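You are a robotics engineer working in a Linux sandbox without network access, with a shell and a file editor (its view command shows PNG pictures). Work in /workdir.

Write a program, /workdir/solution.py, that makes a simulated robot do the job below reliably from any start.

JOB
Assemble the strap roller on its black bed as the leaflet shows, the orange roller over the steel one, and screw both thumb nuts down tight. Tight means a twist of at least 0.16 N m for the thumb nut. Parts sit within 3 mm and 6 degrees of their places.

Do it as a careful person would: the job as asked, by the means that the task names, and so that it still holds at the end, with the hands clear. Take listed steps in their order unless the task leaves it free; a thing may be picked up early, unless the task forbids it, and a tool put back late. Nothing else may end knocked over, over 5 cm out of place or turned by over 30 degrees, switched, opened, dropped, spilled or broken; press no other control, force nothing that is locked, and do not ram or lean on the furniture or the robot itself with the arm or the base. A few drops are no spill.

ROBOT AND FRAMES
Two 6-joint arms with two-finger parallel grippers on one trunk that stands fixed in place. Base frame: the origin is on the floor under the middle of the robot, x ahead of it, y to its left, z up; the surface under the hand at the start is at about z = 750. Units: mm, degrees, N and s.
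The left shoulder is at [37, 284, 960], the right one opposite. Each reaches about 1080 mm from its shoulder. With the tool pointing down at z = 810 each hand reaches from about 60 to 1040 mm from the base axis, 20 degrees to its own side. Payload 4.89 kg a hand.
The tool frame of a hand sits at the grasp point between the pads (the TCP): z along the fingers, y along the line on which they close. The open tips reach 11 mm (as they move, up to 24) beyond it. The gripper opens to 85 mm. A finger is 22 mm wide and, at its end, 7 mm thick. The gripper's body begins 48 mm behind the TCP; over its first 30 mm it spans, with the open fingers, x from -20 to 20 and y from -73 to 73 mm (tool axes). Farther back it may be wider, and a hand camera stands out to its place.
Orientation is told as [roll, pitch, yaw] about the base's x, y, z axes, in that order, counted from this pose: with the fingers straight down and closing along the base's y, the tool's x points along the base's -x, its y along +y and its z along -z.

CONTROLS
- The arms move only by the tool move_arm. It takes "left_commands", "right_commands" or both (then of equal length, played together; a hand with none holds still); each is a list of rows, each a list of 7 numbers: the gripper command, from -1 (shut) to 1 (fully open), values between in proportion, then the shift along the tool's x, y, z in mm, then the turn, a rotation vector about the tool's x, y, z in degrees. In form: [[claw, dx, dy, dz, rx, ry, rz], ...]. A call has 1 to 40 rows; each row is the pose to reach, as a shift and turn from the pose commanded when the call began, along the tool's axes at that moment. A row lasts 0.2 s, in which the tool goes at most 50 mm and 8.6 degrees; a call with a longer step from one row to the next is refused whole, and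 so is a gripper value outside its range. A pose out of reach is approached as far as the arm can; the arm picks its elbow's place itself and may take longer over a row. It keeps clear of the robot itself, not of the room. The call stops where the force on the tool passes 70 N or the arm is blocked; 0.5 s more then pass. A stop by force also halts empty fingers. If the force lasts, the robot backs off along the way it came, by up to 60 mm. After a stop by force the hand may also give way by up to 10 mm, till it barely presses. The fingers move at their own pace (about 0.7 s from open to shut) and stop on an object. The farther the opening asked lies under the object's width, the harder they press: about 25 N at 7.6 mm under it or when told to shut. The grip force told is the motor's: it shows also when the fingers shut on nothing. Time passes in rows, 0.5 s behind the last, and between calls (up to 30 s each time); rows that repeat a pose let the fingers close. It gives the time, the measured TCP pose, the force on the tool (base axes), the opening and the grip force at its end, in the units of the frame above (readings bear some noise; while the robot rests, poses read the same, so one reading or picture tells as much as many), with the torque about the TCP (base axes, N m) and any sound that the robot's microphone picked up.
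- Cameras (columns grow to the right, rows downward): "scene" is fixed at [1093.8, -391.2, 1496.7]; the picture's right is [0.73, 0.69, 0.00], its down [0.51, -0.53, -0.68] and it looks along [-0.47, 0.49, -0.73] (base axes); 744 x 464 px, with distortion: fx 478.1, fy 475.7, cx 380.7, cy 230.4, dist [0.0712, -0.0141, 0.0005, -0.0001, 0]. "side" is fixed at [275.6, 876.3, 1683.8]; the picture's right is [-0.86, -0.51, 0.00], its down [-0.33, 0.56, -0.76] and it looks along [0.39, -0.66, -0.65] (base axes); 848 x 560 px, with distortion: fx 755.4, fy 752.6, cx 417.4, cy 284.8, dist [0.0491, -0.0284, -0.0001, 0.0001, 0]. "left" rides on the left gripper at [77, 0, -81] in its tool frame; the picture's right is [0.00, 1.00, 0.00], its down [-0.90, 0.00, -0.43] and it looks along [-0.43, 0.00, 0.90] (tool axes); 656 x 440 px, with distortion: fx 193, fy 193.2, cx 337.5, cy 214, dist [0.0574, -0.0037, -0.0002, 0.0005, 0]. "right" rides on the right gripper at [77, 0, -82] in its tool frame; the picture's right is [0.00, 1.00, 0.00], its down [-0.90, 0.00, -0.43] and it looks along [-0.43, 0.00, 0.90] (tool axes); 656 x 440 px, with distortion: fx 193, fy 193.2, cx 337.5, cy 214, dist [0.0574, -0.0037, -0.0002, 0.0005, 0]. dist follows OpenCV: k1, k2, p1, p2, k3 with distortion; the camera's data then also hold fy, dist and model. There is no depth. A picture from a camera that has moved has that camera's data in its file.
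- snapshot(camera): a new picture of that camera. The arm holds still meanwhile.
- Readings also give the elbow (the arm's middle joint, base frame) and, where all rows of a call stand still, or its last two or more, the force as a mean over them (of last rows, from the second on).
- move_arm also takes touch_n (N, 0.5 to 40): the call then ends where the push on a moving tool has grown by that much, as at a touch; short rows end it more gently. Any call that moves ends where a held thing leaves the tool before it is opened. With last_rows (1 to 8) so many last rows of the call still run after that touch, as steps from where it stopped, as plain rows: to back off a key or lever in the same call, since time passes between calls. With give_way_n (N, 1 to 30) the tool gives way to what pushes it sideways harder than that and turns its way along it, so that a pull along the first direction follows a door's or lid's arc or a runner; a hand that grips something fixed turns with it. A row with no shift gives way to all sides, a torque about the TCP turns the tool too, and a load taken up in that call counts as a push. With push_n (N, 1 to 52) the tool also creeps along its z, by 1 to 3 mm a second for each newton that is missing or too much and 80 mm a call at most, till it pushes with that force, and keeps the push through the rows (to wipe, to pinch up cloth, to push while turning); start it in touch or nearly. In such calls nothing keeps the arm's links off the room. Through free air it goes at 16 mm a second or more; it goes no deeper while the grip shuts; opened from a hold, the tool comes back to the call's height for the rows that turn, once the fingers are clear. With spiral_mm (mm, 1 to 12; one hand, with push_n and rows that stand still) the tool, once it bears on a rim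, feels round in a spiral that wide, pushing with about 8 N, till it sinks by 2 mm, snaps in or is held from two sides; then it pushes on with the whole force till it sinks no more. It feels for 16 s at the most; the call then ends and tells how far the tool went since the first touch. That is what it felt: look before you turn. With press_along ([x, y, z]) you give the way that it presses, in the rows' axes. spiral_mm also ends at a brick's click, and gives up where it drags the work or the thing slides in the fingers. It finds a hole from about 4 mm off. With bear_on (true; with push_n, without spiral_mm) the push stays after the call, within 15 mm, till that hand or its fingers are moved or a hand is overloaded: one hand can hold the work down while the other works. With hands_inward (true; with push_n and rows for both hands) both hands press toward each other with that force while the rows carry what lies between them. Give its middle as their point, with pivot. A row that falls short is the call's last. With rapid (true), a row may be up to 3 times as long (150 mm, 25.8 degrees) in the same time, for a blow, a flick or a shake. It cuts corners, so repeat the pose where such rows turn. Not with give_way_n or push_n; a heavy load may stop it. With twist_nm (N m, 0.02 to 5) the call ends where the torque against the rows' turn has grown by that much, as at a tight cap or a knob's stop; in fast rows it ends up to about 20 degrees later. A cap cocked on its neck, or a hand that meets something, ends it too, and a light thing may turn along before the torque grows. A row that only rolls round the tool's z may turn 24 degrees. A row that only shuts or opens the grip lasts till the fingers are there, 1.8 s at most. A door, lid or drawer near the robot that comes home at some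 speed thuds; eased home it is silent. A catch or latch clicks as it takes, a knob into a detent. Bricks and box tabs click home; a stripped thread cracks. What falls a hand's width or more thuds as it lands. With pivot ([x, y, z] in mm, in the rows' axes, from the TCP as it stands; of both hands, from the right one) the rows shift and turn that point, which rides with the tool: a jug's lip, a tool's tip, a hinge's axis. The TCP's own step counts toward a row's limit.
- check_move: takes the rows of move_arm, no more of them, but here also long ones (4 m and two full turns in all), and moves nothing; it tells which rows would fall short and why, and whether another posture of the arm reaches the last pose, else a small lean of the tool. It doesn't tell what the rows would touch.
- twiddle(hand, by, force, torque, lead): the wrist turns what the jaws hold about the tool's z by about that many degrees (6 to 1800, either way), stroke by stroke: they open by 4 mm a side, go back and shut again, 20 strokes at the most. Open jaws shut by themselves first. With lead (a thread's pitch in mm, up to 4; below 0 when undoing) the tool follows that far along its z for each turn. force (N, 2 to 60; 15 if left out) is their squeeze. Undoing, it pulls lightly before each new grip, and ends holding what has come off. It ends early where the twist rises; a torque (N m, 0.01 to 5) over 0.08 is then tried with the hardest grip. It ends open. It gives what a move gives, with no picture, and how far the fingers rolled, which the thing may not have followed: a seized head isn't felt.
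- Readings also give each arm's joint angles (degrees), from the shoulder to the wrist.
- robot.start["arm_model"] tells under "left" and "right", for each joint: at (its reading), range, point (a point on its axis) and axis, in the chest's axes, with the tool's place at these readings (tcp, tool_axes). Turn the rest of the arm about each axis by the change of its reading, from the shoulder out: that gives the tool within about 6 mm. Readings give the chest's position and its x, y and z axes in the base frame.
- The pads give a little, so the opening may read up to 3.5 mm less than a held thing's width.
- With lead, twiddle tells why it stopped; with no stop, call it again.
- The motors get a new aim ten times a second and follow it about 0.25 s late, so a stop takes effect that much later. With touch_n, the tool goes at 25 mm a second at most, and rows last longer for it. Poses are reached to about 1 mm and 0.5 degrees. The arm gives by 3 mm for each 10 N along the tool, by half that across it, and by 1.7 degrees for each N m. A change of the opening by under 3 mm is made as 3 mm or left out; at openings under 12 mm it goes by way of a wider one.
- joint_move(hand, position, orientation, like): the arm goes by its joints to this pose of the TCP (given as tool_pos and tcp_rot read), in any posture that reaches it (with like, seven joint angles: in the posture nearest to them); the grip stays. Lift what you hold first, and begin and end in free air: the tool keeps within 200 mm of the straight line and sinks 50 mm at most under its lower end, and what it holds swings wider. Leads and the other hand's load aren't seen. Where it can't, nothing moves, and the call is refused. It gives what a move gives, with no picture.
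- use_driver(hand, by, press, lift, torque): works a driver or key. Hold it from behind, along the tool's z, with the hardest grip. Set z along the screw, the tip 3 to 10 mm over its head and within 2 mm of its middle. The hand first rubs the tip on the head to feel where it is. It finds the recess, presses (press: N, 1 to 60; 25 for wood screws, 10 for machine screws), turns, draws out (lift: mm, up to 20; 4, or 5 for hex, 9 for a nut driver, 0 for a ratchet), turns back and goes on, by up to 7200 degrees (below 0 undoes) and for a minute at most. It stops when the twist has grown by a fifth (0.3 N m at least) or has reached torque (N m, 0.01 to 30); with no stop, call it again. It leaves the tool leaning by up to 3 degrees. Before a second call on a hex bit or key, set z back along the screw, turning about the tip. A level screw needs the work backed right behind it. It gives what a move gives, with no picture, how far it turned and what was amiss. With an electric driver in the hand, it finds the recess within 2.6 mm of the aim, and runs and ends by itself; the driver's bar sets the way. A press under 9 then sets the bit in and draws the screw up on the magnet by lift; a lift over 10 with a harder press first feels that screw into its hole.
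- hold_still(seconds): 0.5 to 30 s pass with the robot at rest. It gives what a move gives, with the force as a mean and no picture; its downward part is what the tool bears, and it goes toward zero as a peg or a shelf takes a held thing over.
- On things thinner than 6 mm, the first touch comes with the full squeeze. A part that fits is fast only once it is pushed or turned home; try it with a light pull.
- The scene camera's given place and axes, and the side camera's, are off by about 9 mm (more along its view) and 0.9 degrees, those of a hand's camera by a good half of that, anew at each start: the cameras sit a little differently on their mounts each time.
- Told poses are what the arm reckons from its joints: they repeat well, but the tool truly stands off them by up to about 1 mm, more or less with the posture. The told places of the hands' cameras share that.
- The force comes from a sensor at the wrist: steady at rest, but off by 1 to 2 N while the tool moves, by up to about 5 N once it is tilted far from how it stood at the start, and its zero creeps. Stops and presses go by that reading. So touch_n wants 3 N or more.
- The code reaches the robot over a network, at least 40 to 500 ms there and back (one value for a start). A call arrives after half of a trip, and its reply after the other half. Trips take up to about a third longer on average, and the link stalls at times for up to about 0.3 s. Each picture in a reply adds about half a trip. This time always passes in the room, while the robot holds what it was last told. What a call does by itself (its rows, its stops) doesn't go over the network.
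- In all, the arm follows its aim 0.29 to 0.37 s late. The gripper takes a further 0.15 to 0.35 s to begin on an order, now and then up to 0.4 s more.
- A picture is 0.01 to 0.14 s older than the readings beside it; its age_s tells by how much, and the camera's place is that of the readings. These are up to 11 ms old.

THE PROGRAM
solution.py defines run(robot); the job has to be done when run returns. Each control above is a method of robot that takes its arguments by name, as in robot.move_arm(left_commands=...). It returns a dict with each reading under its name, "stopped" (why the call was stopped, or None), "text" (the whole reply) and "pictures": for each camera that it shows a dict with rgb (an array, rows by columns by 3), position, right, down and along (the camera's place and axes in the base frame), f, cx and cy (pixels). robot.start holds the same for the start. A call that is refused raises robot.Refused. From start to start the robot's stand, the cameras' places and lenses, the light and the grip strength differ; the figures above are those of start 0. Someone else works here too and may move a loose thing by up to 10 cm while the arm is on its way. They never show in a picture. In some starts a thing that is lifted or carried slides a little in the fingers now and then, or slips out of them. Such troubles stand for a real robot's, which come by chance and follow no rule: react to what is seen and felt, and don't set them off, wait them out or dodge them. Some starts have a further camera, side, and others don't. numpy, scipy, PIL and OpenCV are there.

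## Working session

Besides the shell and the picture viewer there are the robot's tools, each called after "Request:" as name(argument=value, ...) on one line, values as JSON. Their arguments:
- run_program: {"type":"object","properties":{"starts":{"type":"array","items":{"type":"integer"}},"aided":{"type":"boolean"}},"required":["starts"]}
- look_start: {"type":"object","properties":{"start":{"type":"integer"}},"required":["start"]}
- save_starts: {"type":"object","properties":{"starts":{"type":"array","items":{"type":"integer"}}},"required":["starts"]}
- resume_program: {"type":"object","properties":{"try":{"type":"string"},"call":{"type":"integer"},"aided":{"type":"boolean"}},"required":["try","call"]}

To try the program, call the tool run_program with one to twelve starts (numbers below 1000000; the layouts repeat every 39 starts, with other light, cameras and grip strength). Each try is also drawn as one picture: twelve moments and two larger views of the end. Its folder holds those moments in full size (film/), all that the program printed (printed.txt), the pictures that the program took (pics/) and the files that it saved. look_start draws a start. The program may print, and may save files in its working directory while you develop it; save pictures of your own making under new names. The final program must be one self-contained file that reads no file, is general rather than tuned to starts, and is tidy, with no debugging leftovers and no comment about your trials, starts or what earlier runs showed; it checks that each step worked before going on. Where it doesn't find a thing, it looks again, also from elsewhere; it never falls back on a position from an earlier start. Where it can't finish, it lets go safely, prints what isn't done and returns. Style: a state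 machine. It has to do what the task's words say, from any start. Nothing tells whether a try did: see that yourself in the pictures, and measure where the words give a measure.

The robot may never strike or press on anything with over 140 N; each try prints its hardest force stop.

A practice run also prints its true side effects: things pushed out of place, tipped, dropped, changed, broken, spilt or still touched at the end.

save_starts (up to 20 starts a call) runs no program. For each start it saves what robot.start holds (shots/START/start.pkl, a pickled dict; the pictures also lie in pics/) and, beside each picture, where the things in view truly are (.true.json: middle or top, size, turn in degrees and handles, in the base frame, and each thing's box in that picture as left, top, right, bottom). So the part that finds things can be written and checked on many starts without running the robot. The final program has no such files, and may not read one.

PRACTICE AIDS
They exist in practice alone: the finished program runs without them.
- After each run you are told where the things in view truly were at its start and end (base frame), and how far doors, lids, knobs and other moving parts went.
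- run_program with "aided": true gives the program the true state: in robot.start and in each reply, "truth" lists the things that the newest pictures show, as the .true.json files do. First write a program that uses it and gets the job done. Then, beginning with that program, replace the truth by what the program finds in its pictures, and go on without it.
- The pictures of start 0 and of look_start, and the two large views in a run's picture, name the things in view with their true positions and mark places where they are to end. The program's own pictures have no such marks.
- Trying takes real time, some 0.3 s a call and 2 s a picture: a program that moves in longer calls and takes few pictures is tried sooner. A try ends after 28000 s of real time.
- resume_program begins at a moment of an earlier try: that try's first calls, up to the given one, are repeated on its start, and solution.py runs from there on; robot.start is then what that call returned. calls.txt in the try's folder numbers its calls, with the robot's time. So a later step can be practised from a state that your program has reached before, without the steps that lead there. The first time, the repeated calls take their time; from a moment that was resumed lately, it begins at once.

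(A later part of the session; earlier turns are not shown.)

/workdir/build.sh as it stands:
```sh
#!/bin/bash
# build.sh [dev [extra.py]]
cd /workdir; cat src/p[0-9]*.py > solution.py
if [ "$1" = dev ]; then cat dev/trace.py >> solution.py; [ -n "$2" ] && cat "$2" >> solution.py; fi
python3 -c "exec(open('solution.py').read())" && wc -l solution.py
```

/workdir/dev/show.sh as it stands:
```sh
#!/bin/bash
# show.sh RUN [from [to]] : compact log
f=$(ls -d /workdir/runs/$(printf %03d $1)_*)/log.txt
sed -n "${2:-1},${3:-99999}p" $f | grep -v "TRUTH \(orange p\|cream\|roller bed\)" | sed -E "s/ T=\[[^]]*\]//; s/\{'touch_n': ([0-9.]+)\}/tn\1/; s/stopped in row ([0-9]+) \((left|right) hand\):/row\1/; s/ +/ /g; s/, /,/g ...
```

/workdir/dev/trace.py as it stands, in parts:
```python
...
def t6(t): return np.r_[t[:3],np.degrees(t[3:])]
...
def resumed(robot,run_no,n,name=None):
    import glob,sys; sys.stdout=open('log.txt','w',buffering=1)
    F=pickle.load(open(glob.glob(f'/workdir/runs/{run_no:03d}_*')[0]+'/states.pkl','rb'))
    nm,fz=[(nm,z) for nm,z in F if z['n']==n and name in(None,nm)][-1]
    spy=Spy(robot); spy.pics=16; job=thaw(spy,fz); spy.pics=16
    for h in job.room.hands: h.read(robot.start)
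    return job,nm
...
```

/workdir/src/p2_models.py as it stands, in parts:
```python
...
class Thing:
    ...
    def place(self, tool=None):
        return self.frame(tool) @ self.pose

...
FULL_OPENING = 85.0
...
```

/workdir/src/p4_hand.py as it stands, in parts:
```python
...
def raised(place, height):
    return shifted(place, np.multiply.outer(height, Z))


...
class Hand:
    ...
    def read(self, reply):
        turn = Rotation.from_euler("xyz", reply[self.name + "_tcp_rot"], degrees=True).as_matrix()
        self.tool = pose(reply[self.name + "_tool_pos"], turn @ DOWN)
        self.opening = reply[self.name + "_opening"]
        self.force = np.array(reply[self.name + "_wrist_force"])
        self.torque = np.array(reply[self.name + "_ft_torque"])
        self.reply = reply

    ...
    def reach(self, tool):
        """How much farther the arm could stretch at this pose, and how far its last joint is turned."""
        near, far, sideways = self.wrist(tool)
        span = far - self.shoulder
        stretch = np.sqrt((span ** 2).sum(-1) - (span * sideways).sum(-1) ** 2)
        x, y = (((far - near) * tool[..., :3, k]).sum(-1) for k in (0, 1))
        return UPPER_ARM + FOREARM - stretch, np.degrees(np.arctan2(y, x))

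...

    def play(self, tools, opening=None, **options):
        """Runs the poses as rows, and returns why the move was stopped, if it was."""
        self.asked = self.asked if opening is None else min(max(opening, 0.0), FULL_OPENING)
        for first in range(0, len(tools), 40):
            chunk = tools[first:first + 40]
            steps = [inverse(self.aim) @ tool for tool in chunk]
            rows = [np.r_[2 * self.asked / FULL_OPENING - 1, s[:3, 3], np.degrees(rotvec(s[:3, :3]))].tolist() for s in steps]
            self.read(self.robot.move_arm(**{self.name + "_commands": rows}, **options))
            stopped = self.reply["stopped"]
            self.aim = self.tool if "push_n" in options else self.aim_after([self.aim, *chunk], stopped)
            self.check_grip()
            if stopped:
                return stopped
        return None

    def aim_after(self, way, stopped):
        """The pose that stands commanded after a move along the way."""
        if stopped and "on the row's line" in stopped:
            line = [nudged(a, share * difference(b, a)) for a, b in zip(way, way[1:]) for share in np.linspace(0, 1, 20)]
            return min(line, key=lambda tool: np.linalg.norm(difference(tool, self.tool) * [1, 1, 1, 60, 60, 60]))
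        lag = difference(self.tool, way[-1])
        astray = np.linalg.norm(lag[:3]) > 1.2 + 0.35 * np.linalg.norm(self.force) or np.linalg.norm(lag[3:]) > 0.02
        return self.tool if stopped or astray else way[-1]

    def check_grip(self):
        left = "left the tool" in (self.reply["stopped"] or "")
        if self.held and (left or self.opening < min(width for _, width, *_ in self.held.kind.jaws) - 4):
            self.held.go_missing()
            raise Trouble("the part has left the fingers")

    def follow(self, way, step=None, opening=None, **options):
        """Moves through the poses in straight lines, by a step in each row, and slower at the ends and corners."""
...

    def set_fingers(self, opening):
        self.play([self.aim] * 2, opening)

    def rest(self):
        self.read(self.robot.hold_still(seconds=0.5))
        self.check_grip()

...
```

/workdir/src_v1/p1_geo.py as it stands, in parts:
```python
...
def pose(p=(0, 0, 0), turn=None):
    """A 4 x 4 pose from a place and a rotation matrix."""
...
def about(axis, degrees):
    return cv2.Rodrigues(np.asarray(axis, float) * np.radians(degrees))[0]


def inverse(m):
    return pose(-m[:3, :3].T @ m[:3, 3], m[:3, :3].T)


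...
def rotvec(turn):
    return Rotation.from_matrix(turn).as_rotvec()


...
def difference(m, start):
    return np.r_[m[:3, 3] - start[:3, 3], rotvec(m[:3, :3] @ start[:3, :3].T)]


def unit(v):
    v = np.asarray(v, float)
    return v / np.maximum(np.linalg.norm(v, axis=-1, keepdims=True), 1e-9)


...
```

View /workdir/v/a.png

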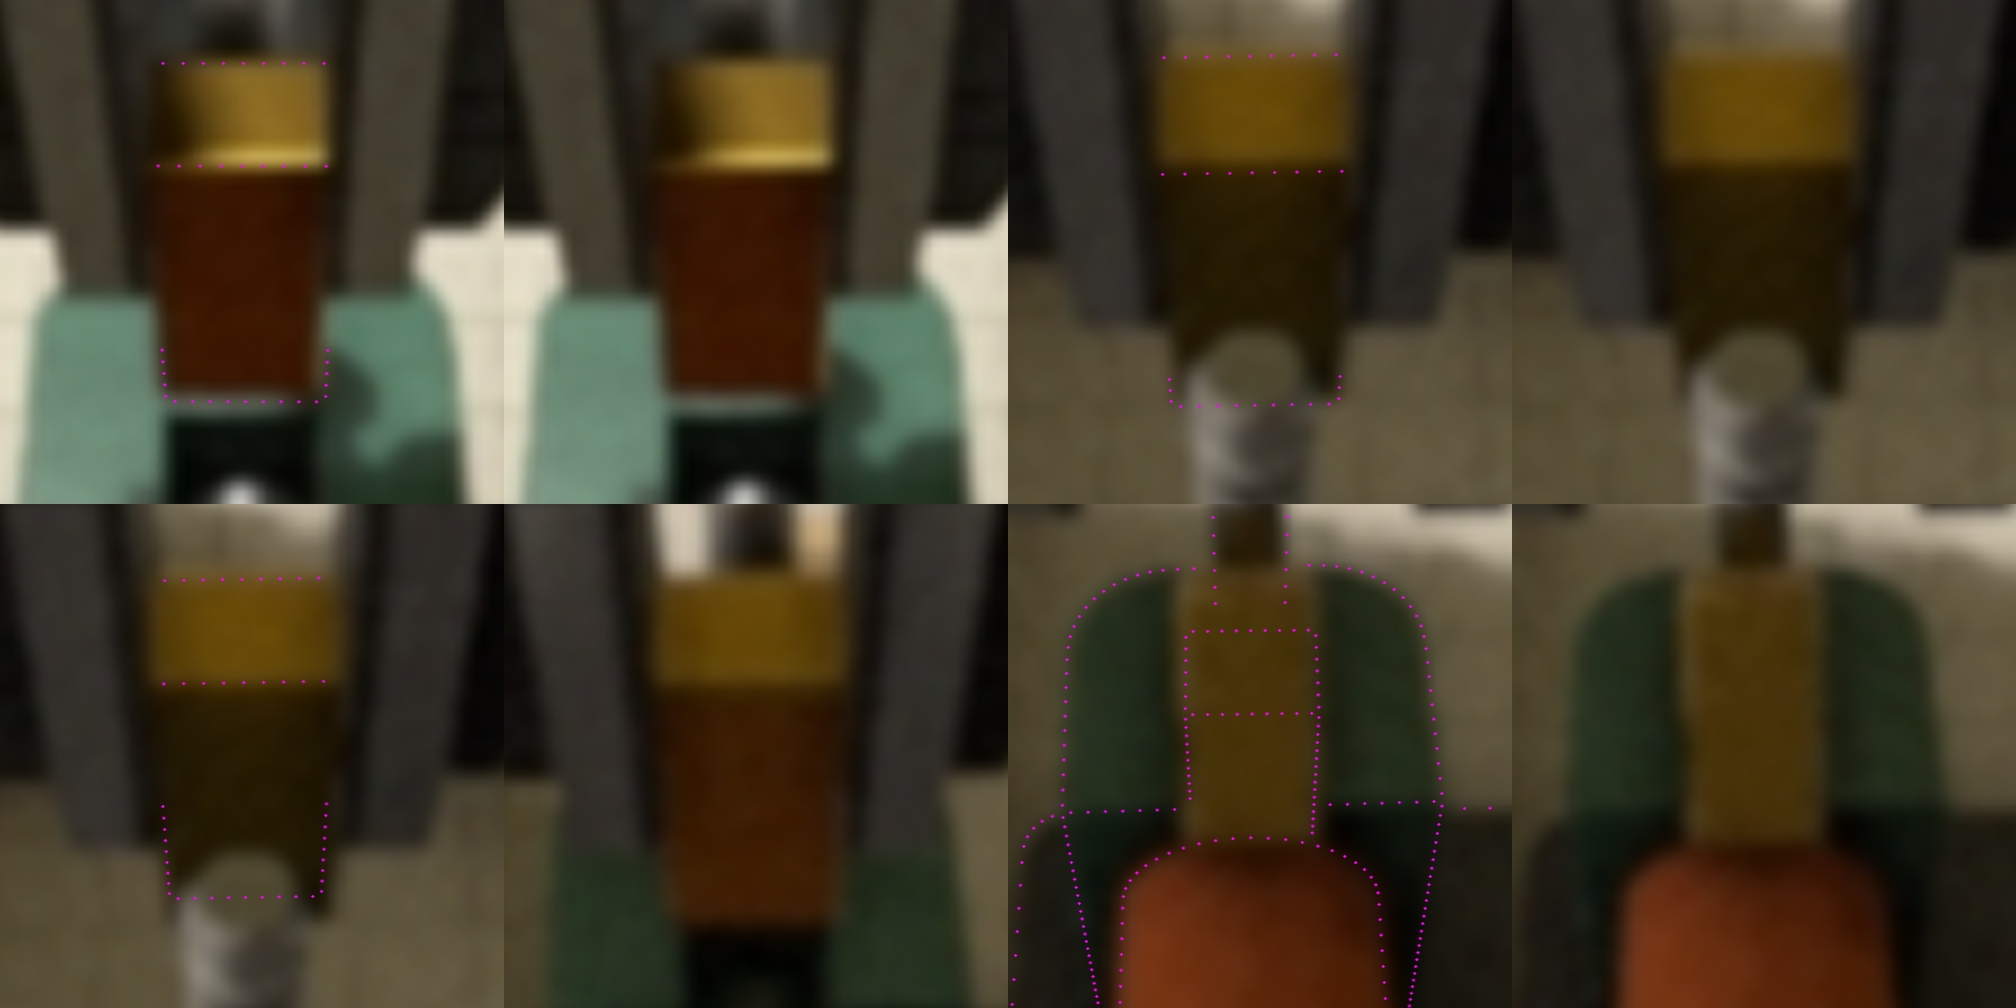

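```bash
cd /workdir; cat > dev/x1.py <<'E'
def run(robot):
    job,nm=resumed(robot,15,267,'screw'); h=job.hand; R=job.robot
    def rep(): print('      height',round(job.height,2),'off',t6(difference(job.part.place(),job.transfer.target)))
    def truth():
        h.rest(); r=R.snapshot(camera=h.name)
        print([(t['centre'],t['yaw'],t['tilt']) for t in r['truth'] if t['name']=='thumb nut' or 'bed' in t['name']])
    h.follow([raised(h.aim,-10)],1.0,touch_n=4); rep(); truth()
    for by in (360,720):
        r=R.twiddle(hand=h.name,by=by,lead=1.25); h.held=None; h.read(r); h.aim=h.tool; print(r['text']); print({k:v for k,v in r.items() if not k.startswith(('left','right','text','truth','chest'))}); truth()
E
./build.sh dev dev/x1.py
```

```text
1669 solution.py
```

Request:
resume_program(try="015_start18", call=267, aided=true)

```text
start 18: the program ran to its end; ended at 635 s after 9 calls; force stops 0; side effects: none; picture: runs/016_start18/film.png
truly, at the start (base frame, mm): slotted cheek middle [805.0, 205.0, 811.0], turned 90.0 degrees; brass pressure pad middle [723.0, 205.0, 788.0], turned -90.0 degrees; slotted cheek middle [805.0, -77.0, 811.0], turned 0.0 degrees; brass pressure pad middle [723.0, -72.0, 788.0], turned -90.0 degrees; steel roller middle [817.0, -180.0, 793.0], turned -166.0 degrees; rubber roller middle [757.0, -180.0, 793.0], turned -166.0 degrees; bridge bar middle [705.0, -190.0, 788.0], turned -90.0 degrees; strap guide middle [730.0, -325.0, 797.0], turned 0.0 degrees; thumb nut middle [817.0, -275.0, 782.0], turned -90.0 degrees; thumb nut middle [817.0, -335.0, 782.0], turned -90.0 degrees; roller bed middle [760.0, 55.0, 846.0], turned -90.0 degrees; cream project board middle [858.0, -60.0, 774.0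], turned -90.0 degrees; narrow cloth offcut middle [865.0, 271.0, 751.0], its own corners [[795.0, 325.0, 751.0], [849.0, 222.0, 752.0], [932.0, 251.0, 750.0], [934.0, 305.0, 762.0]], 100% lying open
truly, at the end (base frame, mm): slotted cheek middle [772.0, 110.0, 836.0], turned 90.0 degrees; brass pressure pad middle [773.0, 98.0, 876.0], turned -88.0 degrees; slotted cheek middle [773.0, 2.0, 836.0], turned -89.0 degrees; brass pressure pad middle [773.0, 11.0, 880.0], turned -90.0 degrees; steel roller middle [773.0, 56.0, 825.0], turned 180.0 degrees; rubber roller middle [773.0, 57.0, 855.0], turned 174.0 degrees; bridge bar middle [773.0, 55.0, 898.0], turned -90.0 degrees; strap guide middle [730.0, -325.0, 798.0], turned 0.0 degrees; thumb nut middle [773.0, 116.0, 915.0], turned -128.0 degrees; thumb nut middle [817.0, -335.0, 782.0], turned -90.0 degrees; roller bed middle [761.0, 55.0, 846.0], turned -90.0 degrees; leaflet middle [939.0, -19.0, 932.0], turned -89.0 degrees; cream project board middle [858.0, -60.0, 774.0], turned -90.0 degrees; narrow cloth offcut middle [865.0, 271.0, 751.0], its own corners [[795.0, 325.0, 751.0], [849.0, 222.0, 752.0], [932.0, 251.0, 750.0], [934.0, 305.0, 762.0]], 100% lying open; large cloth offcut middle [965.0, 223.0, 754.0], its own corners [[919.0, 305.0, 761.0], [880.0, 200.0, 753.0], [1033.0, 114.0, 752.0], [1042.0, 260.0, 751.0]], 100% lying open; long strap blank middle [1024.0, 103.0, 750.0], its own corners [[866.0, 60.0, 750.0], [881.0, 24.0, 750.0], [1182.0, 146.0, 750.0], [1168.0, 182.0, 750.0]], 100% lying open
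```

```bash
cd /workdir; W=600 dev/show.sh 16 | grep -v "TRUTH\|^left_\|^chest"
```

```text
 #268 t=545.5 move r n=10 tn4 p=[771.8,115.2,941.4] r=[0.0,-2.8,30.1] F=[-0.7,-1.5,0.1] o=27.5 row5 TOUCH
 height 7.55 off [ 0.03 -0.23 7.55 -0. -0.29 0.25]
 #270 pic 17 right [771.8,115.2,941.4] [-0.8,-2.2,0.1]
[([772.0,116.0,919.0],-128.0,0),([817.0,-335.0,782.0],-90.0,0),([760.0,55.0,846.0],-90.0,0)]
 #271 t=576.7 twid r n=0 {'by': 360,'lead': 1.25} p=[771.7,115.5,939.7] r=[0.0,-2.9,29.8] F=[-0.2,0.2,0.1] o=41.9 
 TEXT fingers rolled: 360.0 | strokes: 4
clock: 576.7
right_tool_pos: [771.7,115.5,939.7]
right_tcp_rot: [0.0,-2.9,29.8]
right_wrist_force: [-0.2,0.2,0.1]
right_mean force: [0.06,0.23,-0.05]
right_ft_torque: [-0.03,-0.02,-0.01]
right_opening: 41.9
right_gripper_force: 0.0
right_joint angles: [28.3,62.4,0.0,24.8,90.1,89.9,-1.5]
right_elbow: [388.0,-235.1,1156.9]
fingers rolled: 360.0
strokes: 4
{'stopped': None,'clock': 576.7,'fingers rolled': 360.0,'strokes': 4,'pictures': {}}
 #273 pic 18 right [771.7,115.4,939.7] [-0.3,0.2,-0.1]
[([773.0,116.0,918.0],-128.0,0),([817.0,-335.0,782.0],-90.0,0),([760.0,55.0,846.0],-90.0,0)]
 #274 t=633.5 twid r n=0 {'by': 720,'lead': 1.25} p=[772.1,115.1,937.4] r=[-0.1,-3.0,29.5] F=[-0.7,-0.5,0.3] o=41.9 
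 TEXT fingers rolled: 720.0 | strokes: 6
clock: 633.5
right_tool_pos: [772.1,115.1,937.4]
right_tcp_rot: [-0.1,-3.0,29.5]
right_wrist_force: [-0.7,-0.5,0.3]
right_mean force: [-0.42,-0.45,0.22]
right_ft_torque: [0.06,-0.07,0.0]
right_opening: 41.9
right_gripper_force: 0.0
right_joint angles: [28.3,62.3,0.0,25.3,90.6,90.0,-1.2]
right_elbow: [388.0,-235.1,1156.9]
fingers rolled: 720.0
strokes: 6
{'stopped': None,'clock': 633.5,'fingers rolled': 720.0,'strokes': 6,'pictures': {}}
 #276 pic 19 right [772.1,115.1,937.4] [-0.7,-0.4,0.2]
[([773.0,116.0,915.0],-128.0,0),([817.0,-335.0,782.0],-90.0,0),([761.0,55.0,846.0],-90.0,0)]
```

```bash
cd /workdir; python3 - <<'E'
p='src/p4_hand.py'; s=open(p).read()
old=s[s.index('    def play(self'):s.index('    def aim_after')]
new='''    def rows(self, tools):
        """The poses as commands, with turns that run on past a half turn."""
        rows, before = [], np.zeros(3)
        for tool in tools:
            step = inverse(self.aim) @ tool
            turn = np.degrees(rotvec(step[:3, :3]))
            before = turn - 360 * unit(turn) * (np.linalg.norm(turn - before) > 180)
            rows.append(np.r_[2 * self.asked / FULL_OPENING - 1, step[:3, 3], before].tolist())
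        return rows

    def play(self, tools, opening=None, **options):
        """Runs the poses as rows, and returns why the move was stopped, if it was."""
        self.asked = self.asked if opening is None else min(max(opening, 0.0), FULL_OPENING)
        for first in range(0, len(tools), 40):
            chunk = tools[first:first + 40]
            self.read(self.robot.move_arm(**{self.name + "_commands": self.rows(chunk)}, **options))
            stopped = self.reply["stopped"]
            self.aim = self.tool if "push_n" in options else self.aim_after([self.aim, *chunk], stopped)
            self.check_grip()
            if stopped:
                return stopped
        return None

'''
s=s.replace(old,new)
s=s.replace('''    def set_fingers(self''','''    def roll(self, angle, step, advance=0.0, **options):
        """Turns the hand about its own axis, and advances along it."""
        shares = np.linspace(0, 1, 1 + int(np.ceil(abs(angle) / step + 1e-6)))[1:]
        return self.play([self.aim @ pose(share * advance * Z, about(Z, share * angle)) for share in shares], **options)

    def set_fingers(self''')
open(p,'w').write(s)
E
cat > dev/x1.py <<'E'
def run(robot):
  try:
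    job,nm=resumed(robot,15,267,'screw'); h=job.hand; R=job.robot
    def rep(): print('      height',round(job.height,2),'off',t6(difference(job.part.place(),job.transfer.target)))
    def truth():
        h.rest(); r=R.snapshot(camera=h.name); print(h.torque,h.force)
        print([(t['centre'],t['yaw'],t['tilt']) for t in r['truth'] if t['name'] in('thumb nut','roller bed','bridge bar')])
    h.follow([raised(h.aim,-10)],1.0,touch_n=4); rep(); h.held=None
    done=0
    while done<2100:
        a=min(30*((h.reach(h.aim)[1]+166)//30),2100-done)
        st=h.roll(a,23.5,a/360*1.25,twist_nm=0.12); done+=a
        h.set_fingers(38)
        if st: break
        if done<2100:
            h.roll(-30*((166-h.reach(h.aim)[1])//30),23.5); h.set_fingers(0)
        if done<700: truth()
    h.roll(h.reach(h.aim)[1],23.5); truth()
    r=R.twiddle(hand=h.name,by=720,lead=1.25,torque=0.25); h.read(r); h.aim=h.tool; h.asked=h.opening; print(r['text']); truth()
    h.set_fingers(0); h.rest(); print(h.torque)
    for tw in (0.1,0.1,0.1):
        h.roll(10,0.5,twist_nm=tw); h.rest(); print('after',h.torque,h.reach(h.tool)[1])
    truth(); h.set_fingers(38); truth()
  except Exception: print(traceback.format_exc())
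E
./build.sh dev dev/x1.py
```

```text
1697 solution.py
```

Request:
resume_program(try="015_start18", call=267, aided=true)

```text
start 18: the program ran to its end; ended at 654 s after 54 calls; force stops 0; side effects: none; picture: runs/017_start18/film.png
truly, at the start (base frame, mm): slotted cheek middle [805.0, 205.0, 811.0], turned 90.0 degrees; brass pressure pad middle [723.0, 205.0, 788.0], turned -90.0 degrees; slotted cheek middle [805.0, -77.0, 811.0], turned 0.0 degrees; brass pressure pad middle [723.0, -72.0, 788.0], turned -90.0 degrees; steel roller middle [817.0, -180.0, 793.0], turned -166.0 degrees; rubber roller middle [757.0, -180.0, 793.0], turned -166.0 degrees; bridge bar middle [705.0, -190.0, 788.0], turned -90.0 degrees; strap guide middle [730.0, -325.0, 797.0], turned 0.0 degrees; thumb nut middle [817.0, -275.0, 782.0], turned -90.0 degrees; thumb nut middle [817.0, -335.0, 782.0], turned -90.0 degrees; roller bed middle [760.0, 55.0, 846.0], turned -90.0 degrees; cream project board middle [858.0, -60.0, 774.0], turned -90.0 degrees; narrow cloth offcut middle [865.0, 271.0, 751.0], its own corners [[795.0, 325.0, 751.0], [849.0, 222.0, 752.0], [932.0, 251.0, 750.0], [934.0, 305.0, 762.0]], 100% lying open
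truly, at the end (base frame, mm): slotted cheek middle [772.0, 110.0, 836.0], turned 90.0 degrees; brass pressure pad middle [773.0, 98.0, 876.0], turned -89.0 degrees; slotted cheek middle [773.0, 2.0, 836.0], turned -89.0 degrees; brass pressure pad middle [773.0, 11.0, 880.0], turned -90.0 degrees; steel roller middle [773.0, 56.0, 825.0], turned -180.0 degrees; rubber roller middle [773.0, 57.0, 855.0], turned 175.0 degrees; bridge bar middle [773.0, 55.0, 898.0], turned -90.0 degrees; strap guide middle [730.0, -325.0, 798.0], turned 0.0 degrees; thumb nut middle [773.0, 116.0, 911.0], turned -123.0 degrees; thumb nut middle [817.0, -335.0, 782.0], turned -90.0 degrees; roller bed middle [760.0, 55.0, 846.0], turned -90.0 degrees; leaflet middle [939.0, -19.0, 932.0], turned -89.0 degrees; cream project board middle [858.0, -60.0, 774.0], turned -90.0 degrees; narrow cloth offcut middle [865.0, 271.0, 751.0], its own corners [[795.0, 325.0, 751.0], [849.0, 222.0, 752.0], [932.0, 251.0, 750.0], [934.0, 305.0, 762.0]], 100% lying open; large cloth offcut middle [965.0, 223.0, 754.0], its own corners [[919.0, 305.0, 761.0], [880.0, 200.0, 753.0], [1033.0, 114.0, 752.0], [1042.0, 260.0, 751.0]], 100% lying open; curl of ravelled yarn middle [903.0, 297.0, 755.0], its own corners [[904.0, 309.0, 753.0], [890.0, 296.0, 751.0], [899.0, 286.0, 755.0], [921.0, 295.0, 760.0]], 100% lying open
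```

```bash
cd /workdir; grep -v "TRUTH\|^left_\|^chest\|^right_\| pic " runs/017_start18/log.txt | sed -E 's/ +/ /g; s/, /,/g' | cut -c1-250
```

```text
 #268 t=545.5 move r n=10 {'touch_n': 4} p=[771.9,115.1,941.4] r=[0.0,-2.8,30.1] F=[-0.3,0.2,0.5] T=[-0.06,-0.05,-0.01] o=27.5 stopped in row 6 (right hand): TOUCH
 height 7.55 off [ 0.13 -0.33 7.55 -0. -0.29 0.25]
 #269 t=548.1 move r n=7 {'twist_nm': 0.12} p=[771.7,115.3,941.0] r=[1.5,1.9,-119.9] F=[-1.4,-3.5,1.4] T=[-0.16,-0.11,0.03] o=27.5 
 #270 t=549.6 move r n=2 p=[772.0,116.1,941.2] r=[1.4,2.4,-120.0] F=[-0.5,-0.2,0.3] T=[0.01,-0.05,0.0] o=38.1 
 #271 t=552.9 move r n=13 p=[771.8,115.9,941.3] r=[-1.1,2.1,-179.8] F=[0.3,-0.3,-0.2] T=[0.06,0.04,0.0] o=38.1 
 #272 t=554.5 move r n=2 p=[771.8,115.2,941.4] r=[-1.0,2.1,-179.8] F=[0.1,-2.3,0.4] T=[-0.06,0.0,0.02] o=29.6 
[-0.06 -0.02 0.02] [ 0.1 -2.5 0.5]
[([773.0,55.0,898.0],-90.0,3),([772.0,116.0,918.0],82.0,0),([817.0,-335.0,782.0],-90.0,0),([760.0,55.0,846.0],-90.0,0)]
 #275 t=559.0 move r n=13 {'twist_nm': 0.12} p=[772.2,115.6,940.0] r=[1.3,2.2,-120.0] F=[0.5,-0.7,0.4] T=[0.0,-0.07,0.03] o=28.8 
 #276 t=560.5 move r n=2 p=[772.1,115.6,940.0] r=[1.3,2.2,-120.0] F=[-0.3,-0.3,0.4] T=[0.03,-0.03,-0.01] o=38.1 
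 #277 t=564.0 move r n=13 p=[771.9,115.8,939.6] r=[-1.3,2.3,-179.8] F=[-0.6,-0.3,0.1] T=[0.05,-0.08,0.0] o=38.1 
 #278 t=565.6 move r n=2 p=[771.9,115.3,939.6] r=[-1.2,2.3,-179.7] F=[-0.4,-2.7,0.1] T=[-0.01,-0.05,0.01] o=30.1 
[-0.06 -0.09 0.01] [-0.5 -2.6 0.2]
[([773.0,55.0,898.0],-90.0,3),([772.0,116.0,917.0],135.0,0),([817.0,-335.0,782.0],-90.0,0),([760.0,55.0,846.0],-90.0,0)]
 #281 t=570.1 move r n=13 {'twist_nm': 0.12} p=[772.1,115.5,938.5] r=[1.7,1.9,-120.0] F=[-0.5,-1.8,0.6] T=[-0.08,-0.14,0.01] o=30.1 
 #282 t=571.7 move r n=2 p=[772.2,116.0,938.5] r=[1.4,2.4,-120.0] F=[-0.2,-0.3,0.4] T=[0.04,-0.01,0.0] o=38.1 
 #283 t=575.0 move r n=13 p=[772.2,116.0,939.1] r=[-1.1,2.2,-179.8] F=[0.0,-0.2,-0.3] T=[0.02,0.01,0.0] o=38.1 
 #284 t=576.5 move r n=2 p=[772.3,115.4,938.6] r=[-0.9,2.2,-179.8] F=[-0.3,-2.3,0.6] T=[-0.1,-0.08,-0.02] o=28.8 
 #285 t=579.9 move r n=13 {'twist_nm': 0.12} p=[772.0,115.5,937.6] r=[1.5,2.3,-120.0] F=[1.3,-0.4,0.3] T=[-0.08,0.01,0.03] o=27.5 
 #286 t=581.4 move r n=2 p=[772.0,115.5,937.6] r=[1.5,2.3,-120.0] F=[0.1,-0.2,0.0] T=[0.02,0.03,0.01] o=38.1 
 #287 t=584.7 move r n=13 p=[772.2,115.7,937.5] r=[-1.1,2.1,-180.0] F=[-0.3,0.2,0.4] T=[-0.03,-0.03,0.0] o=38.1 
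 #288 t=586.2 move r n=2 p=[772.1,115.3,937.7] r=[-1.0,2.1,-179.9] F=[-0.1,-1.6,0.4] T=[-0.09,0.01,0.03] o=29.6 
 #289 t=589.8 move r n=13 {'twist_nm': 0.12} p=[772.1,115.8,936.4] r=[1.3,2.2,-120.0] F=[0.1,-0.5,0.5] T=[0.02,0.0,0.02] o=27.5 
 #290 t=591.3 move r n=2 p=[772.1,115.8,936.4] r=[1.3,2.2,-120.0] F=[-0.3,0.1,0.8] T=[-0.01,-0.02,-0.01] o=38.1 
 #291 t=594.6 move r n=13 p=[771.9,116.0,936.7] r=[-1.2,2.3,-179.8] F=[-0.1,-0.1,0.3] T=[0.01,0.0,0.0] o=38.1 
 #292 t=596.1 move r n=2 p=[771.9,115.3,936.7] r=[-1.0,2.4,-179.8] F=[-0.8,-2.7,0.3] T=[-0.04,-0.06,0.01] o=29.6 
 #293 t=599.9 move r n=13 {'twist_nm': 0.12} p=[772.0,115.6,935.4] r=[1.4,2.1,-119.9] F=[0.5,-0.4,-0.1] T=[0.04,-0.03,0.03] o=28.8 
 #294 t=601.4 move r n=2 p=[772.0,115.6,935.4] r=[1.4,2.1,-119.9] F=[-0.3,-0.4,0.0] T=[0.06,-0.02,0.0] o=38.1 
 #295 t=604.8 move r n=13 p=[772.0,115.4,935.8] r=[-1.3,2.3,-179.8] F=[-0.5,-0.1,0.5] T=[0.01,-0.05,0.0] o=38.1 
 #296 t=606.5 move r n=2 p=[772.1,115.2,935.7] r=[-1.2,2.2,-179.8] F=[-0.2,-1.3,0.4] T=[-0.01,-0.05,0.02] o=30.1 
 #297 t=610.0 move r n=13 {'twist_nm': 0.12} p=[771.9,115.4,934.7] r=[1.5,2.3,-120.0] F=[0.5,-1.1,0.0] T=[-0.16,-0.35,0.04] o=30.1 
 #298 t=611.5 move r n=2 p=[772.1,115.9,934.8] r=[1.3,2.3,-120.1] F=[-0.3,-0.3,0.3] T=[0.03,-0.04,-0.01] o=38.1 
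 #299 t=614.8 move r n=13 p=[771.6,115.8,935.1] r=[-1.5,2.2,-179.8] F=[-0.6,-0.5,-0.1] T=[0.06,-0.08,-0.01] o=38.1 
 #300 t=616.6 move r n=2 p=[771.8,115.4,935.4] r=[-1.2,2.1,-179.9] F=[-2.0,-3.4,-0.3] T=[-0.04,-0.01,-0.05] o=29.1 
 #301 t=619.5 move r n=7 {'twist_nm': 0.12} p=[771.4,115.2,934.9] r=[-0.4,-2.4,30.1] F=[-3.3,-4.0,1.3] T=[0.05,0.23,0.03] o=27.5 
 #302 t=620.8 move r n=2 p=[772.5,115.9,934.5] r=[0.0,-2.7,30.1] F=[-0.6,-0.6,0.1] T=[0.06,-0.06,0.0] o=38.1 
 #303 t=621.8 move r n=1 p=[772.5,115.9,934.6] r=[0.0,-2.7,28.4] F=[-0.7,-1.0,0.0] T=[0.13,-0.08,0.01] o=38.1 
[ 0.13 -0.07 0.01] [-0.6 -0.9 0. ]
[([773.0,55.0,898.0],-90.0,3),([772.0,116.0,911.0],-82.0,0),([817.0,-335.0,782.0],-90.0,0),([760.0,55.0,846.0],-90.0,0)]
 #306 t=638.5 twid r n=0 {'by': 720,'lead': 1.25,'torque': 0.25} p=[772.4,115.5,934.6] r=[-0.5,-2.7,34.9] F=[-0.6,-0.1,0.0] T=[0.0,-0.08,0.0] o=41.9 the twist at the wrist rose to the torque asked for
 TEXT fingers rolled: 41.0 | strokes: 2 | stopped: the twist at the wrist rose to the torque asked for
clock: 638.5
fingers rolled: 41.0
strokes: 2
stopped: the twist at the wrist rose to the torque asked for
[ 0.01 -0.08 0. ] [-0.6 -0.1 0. ]
[([773.0,55.0,898.0],-90.0,3),([773.0,116.0,911.0],-123.0,0),([817.0,-335.0,782.0],-90.0,0),([760.0,55.0,846.0],-90.0,0)]
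 #309 t=641.9 move r n=2 p=[772.4,115.5,934.7] r=[-0.5,-2.7,34.9] F=[-0.9,0.2,0.3] T=[0.03,-0.07,0.0] o=27.5 
[ 0.04 -0.05 0. ]
 #311 t=644.1 move r n=21 {'twist_nm': 0.1} p=[772.4,115.5,934.7] r=[-0.5,-2.7,34.7] F=[-0.2,-0.3,0.5] T=[0.06,-0.04,-0.03] o=27.5 stopped in row 3 (right hand): the torque grew by the amount asked
after [ 0.04 -0.04 -0.04] 6.360315920948888
 #313 t=646.3 move r n=21 {'twist_nm': 0.1} p=[772.4,115.5,934.7] r=[-0.5,-2.7,34.5] F=[0.0,-0.5,0.5] T=[0.02,0.0,-0.02] o=27.5 stopped in row 3 (right hand): the torque grew by the amount asked
after [ 0.03 -0.06 -0.03] 6.157886979035297
 #315 t=648.5 move r n=21 {'twist_nm': 0.1} p=[772.4,115.5,934.7] r=[-0.4,-2.7,34.3] F=[-0.9,0.1,0.1] T=[-0.01,-0.12,-0.03] o=27.5 stopped in row 3 (right hand): the torque grew by the amount asked
after [-0.02 -0.06 -0.03] 5.983074844210129
[ 0.08 -0.06 -0.04] [-1.5 0. 0.5]
[([773.0,55.0,898.0],-90.0,3),([773.0,116.0,911.0],-123.0,0),([817.0,-335.0,782.0],-90.0,0),([760.0,55.0,846.0],-90.0,0)]
 #319 t=652.3 move r n=2 p=[772.3,115.5,934.6] r=[-0.4,-2.7,34.4] F=[-0.7,-0.4,0.0] T=[0.05,-0.09,-0.01] o=38.1 
[ 0.03 -0.06 0. ] [-0.5 -0.2 -0.1]
[([773.0,55.0,898.0],-90.0,3),([773.0,116.0,911.0],-123.0,0),([817.0,-335.0,782.0],-90.0,0),([760.0,55.0,846.0],-90.0,0)]
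```

```bash
cd /workdir; ls runs/006_start2 runs/003_start0; grep -n -i -B4 -A2 "left the tool\|heard\|thud" runs/006_start2/printed.txt | cut -c1-260 | head -70; grep -c . runs/006_start2/printed.txt;  grep -n -i "left the tool\|heard\|thud" runs/00[345]*/printed.txt | head
```

```text
runs/003_start0:
calls.txt
film
film.png
pics
printed.txt
shots.pkl
solution.py

runs/006_start2:
calls.txt
film
film.png
pics
printed.txt
solution.py
30-w85 [-0.2 -0.2  0.2] [0. 0. 0.] [0.2, 0.0, 0.1] T=[0.03, 0.01, -0.01] o=85.3 g=0.0 stop=None 43.5
31-cheek at [ 0.   0.1 -0.3] [0. 0. 0.] [0.3, -0.1, 0.8] T=[0.01, 0.05, 0.01] o=58.4 g=0.0 stop=None 53.2
32-cheek shut [-0.1  0.1 -0.1] [0.1 0.  0. ] [0.1, 0.1, 0.8] T=[0.02, 0.02, 0.01] o=42.0 g=23.5 stop=None 55.2
33-cheek up [0.1 0.1 0.3] [ 0.1  0.1 -0. ] [0.2, 0.0, -2.2] T=[0.01, 0.03, -0.01] o=42.0 g=23.8 stop=None 58.2
34:cheek show [0. 0. 0.] [0. 0. 0.] [-0.4, -1.3, 2.1] T=[-0.06, 0.0, 0.06] o=27.5 g=1.6 stop=stopped in row 10 (right hand): the held thing left the tool; the commanded pose is now the measured one 62.6
35-cheek down [0.6 0.4 0. ] [ 0.1 -0.1 -0.1] [0.2, 0.2, 0.6] T=[-0.03, 0.02, 0.01] o=0.0 g=17.7 stop=None 71.5
36-ening: 0.0
77
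```

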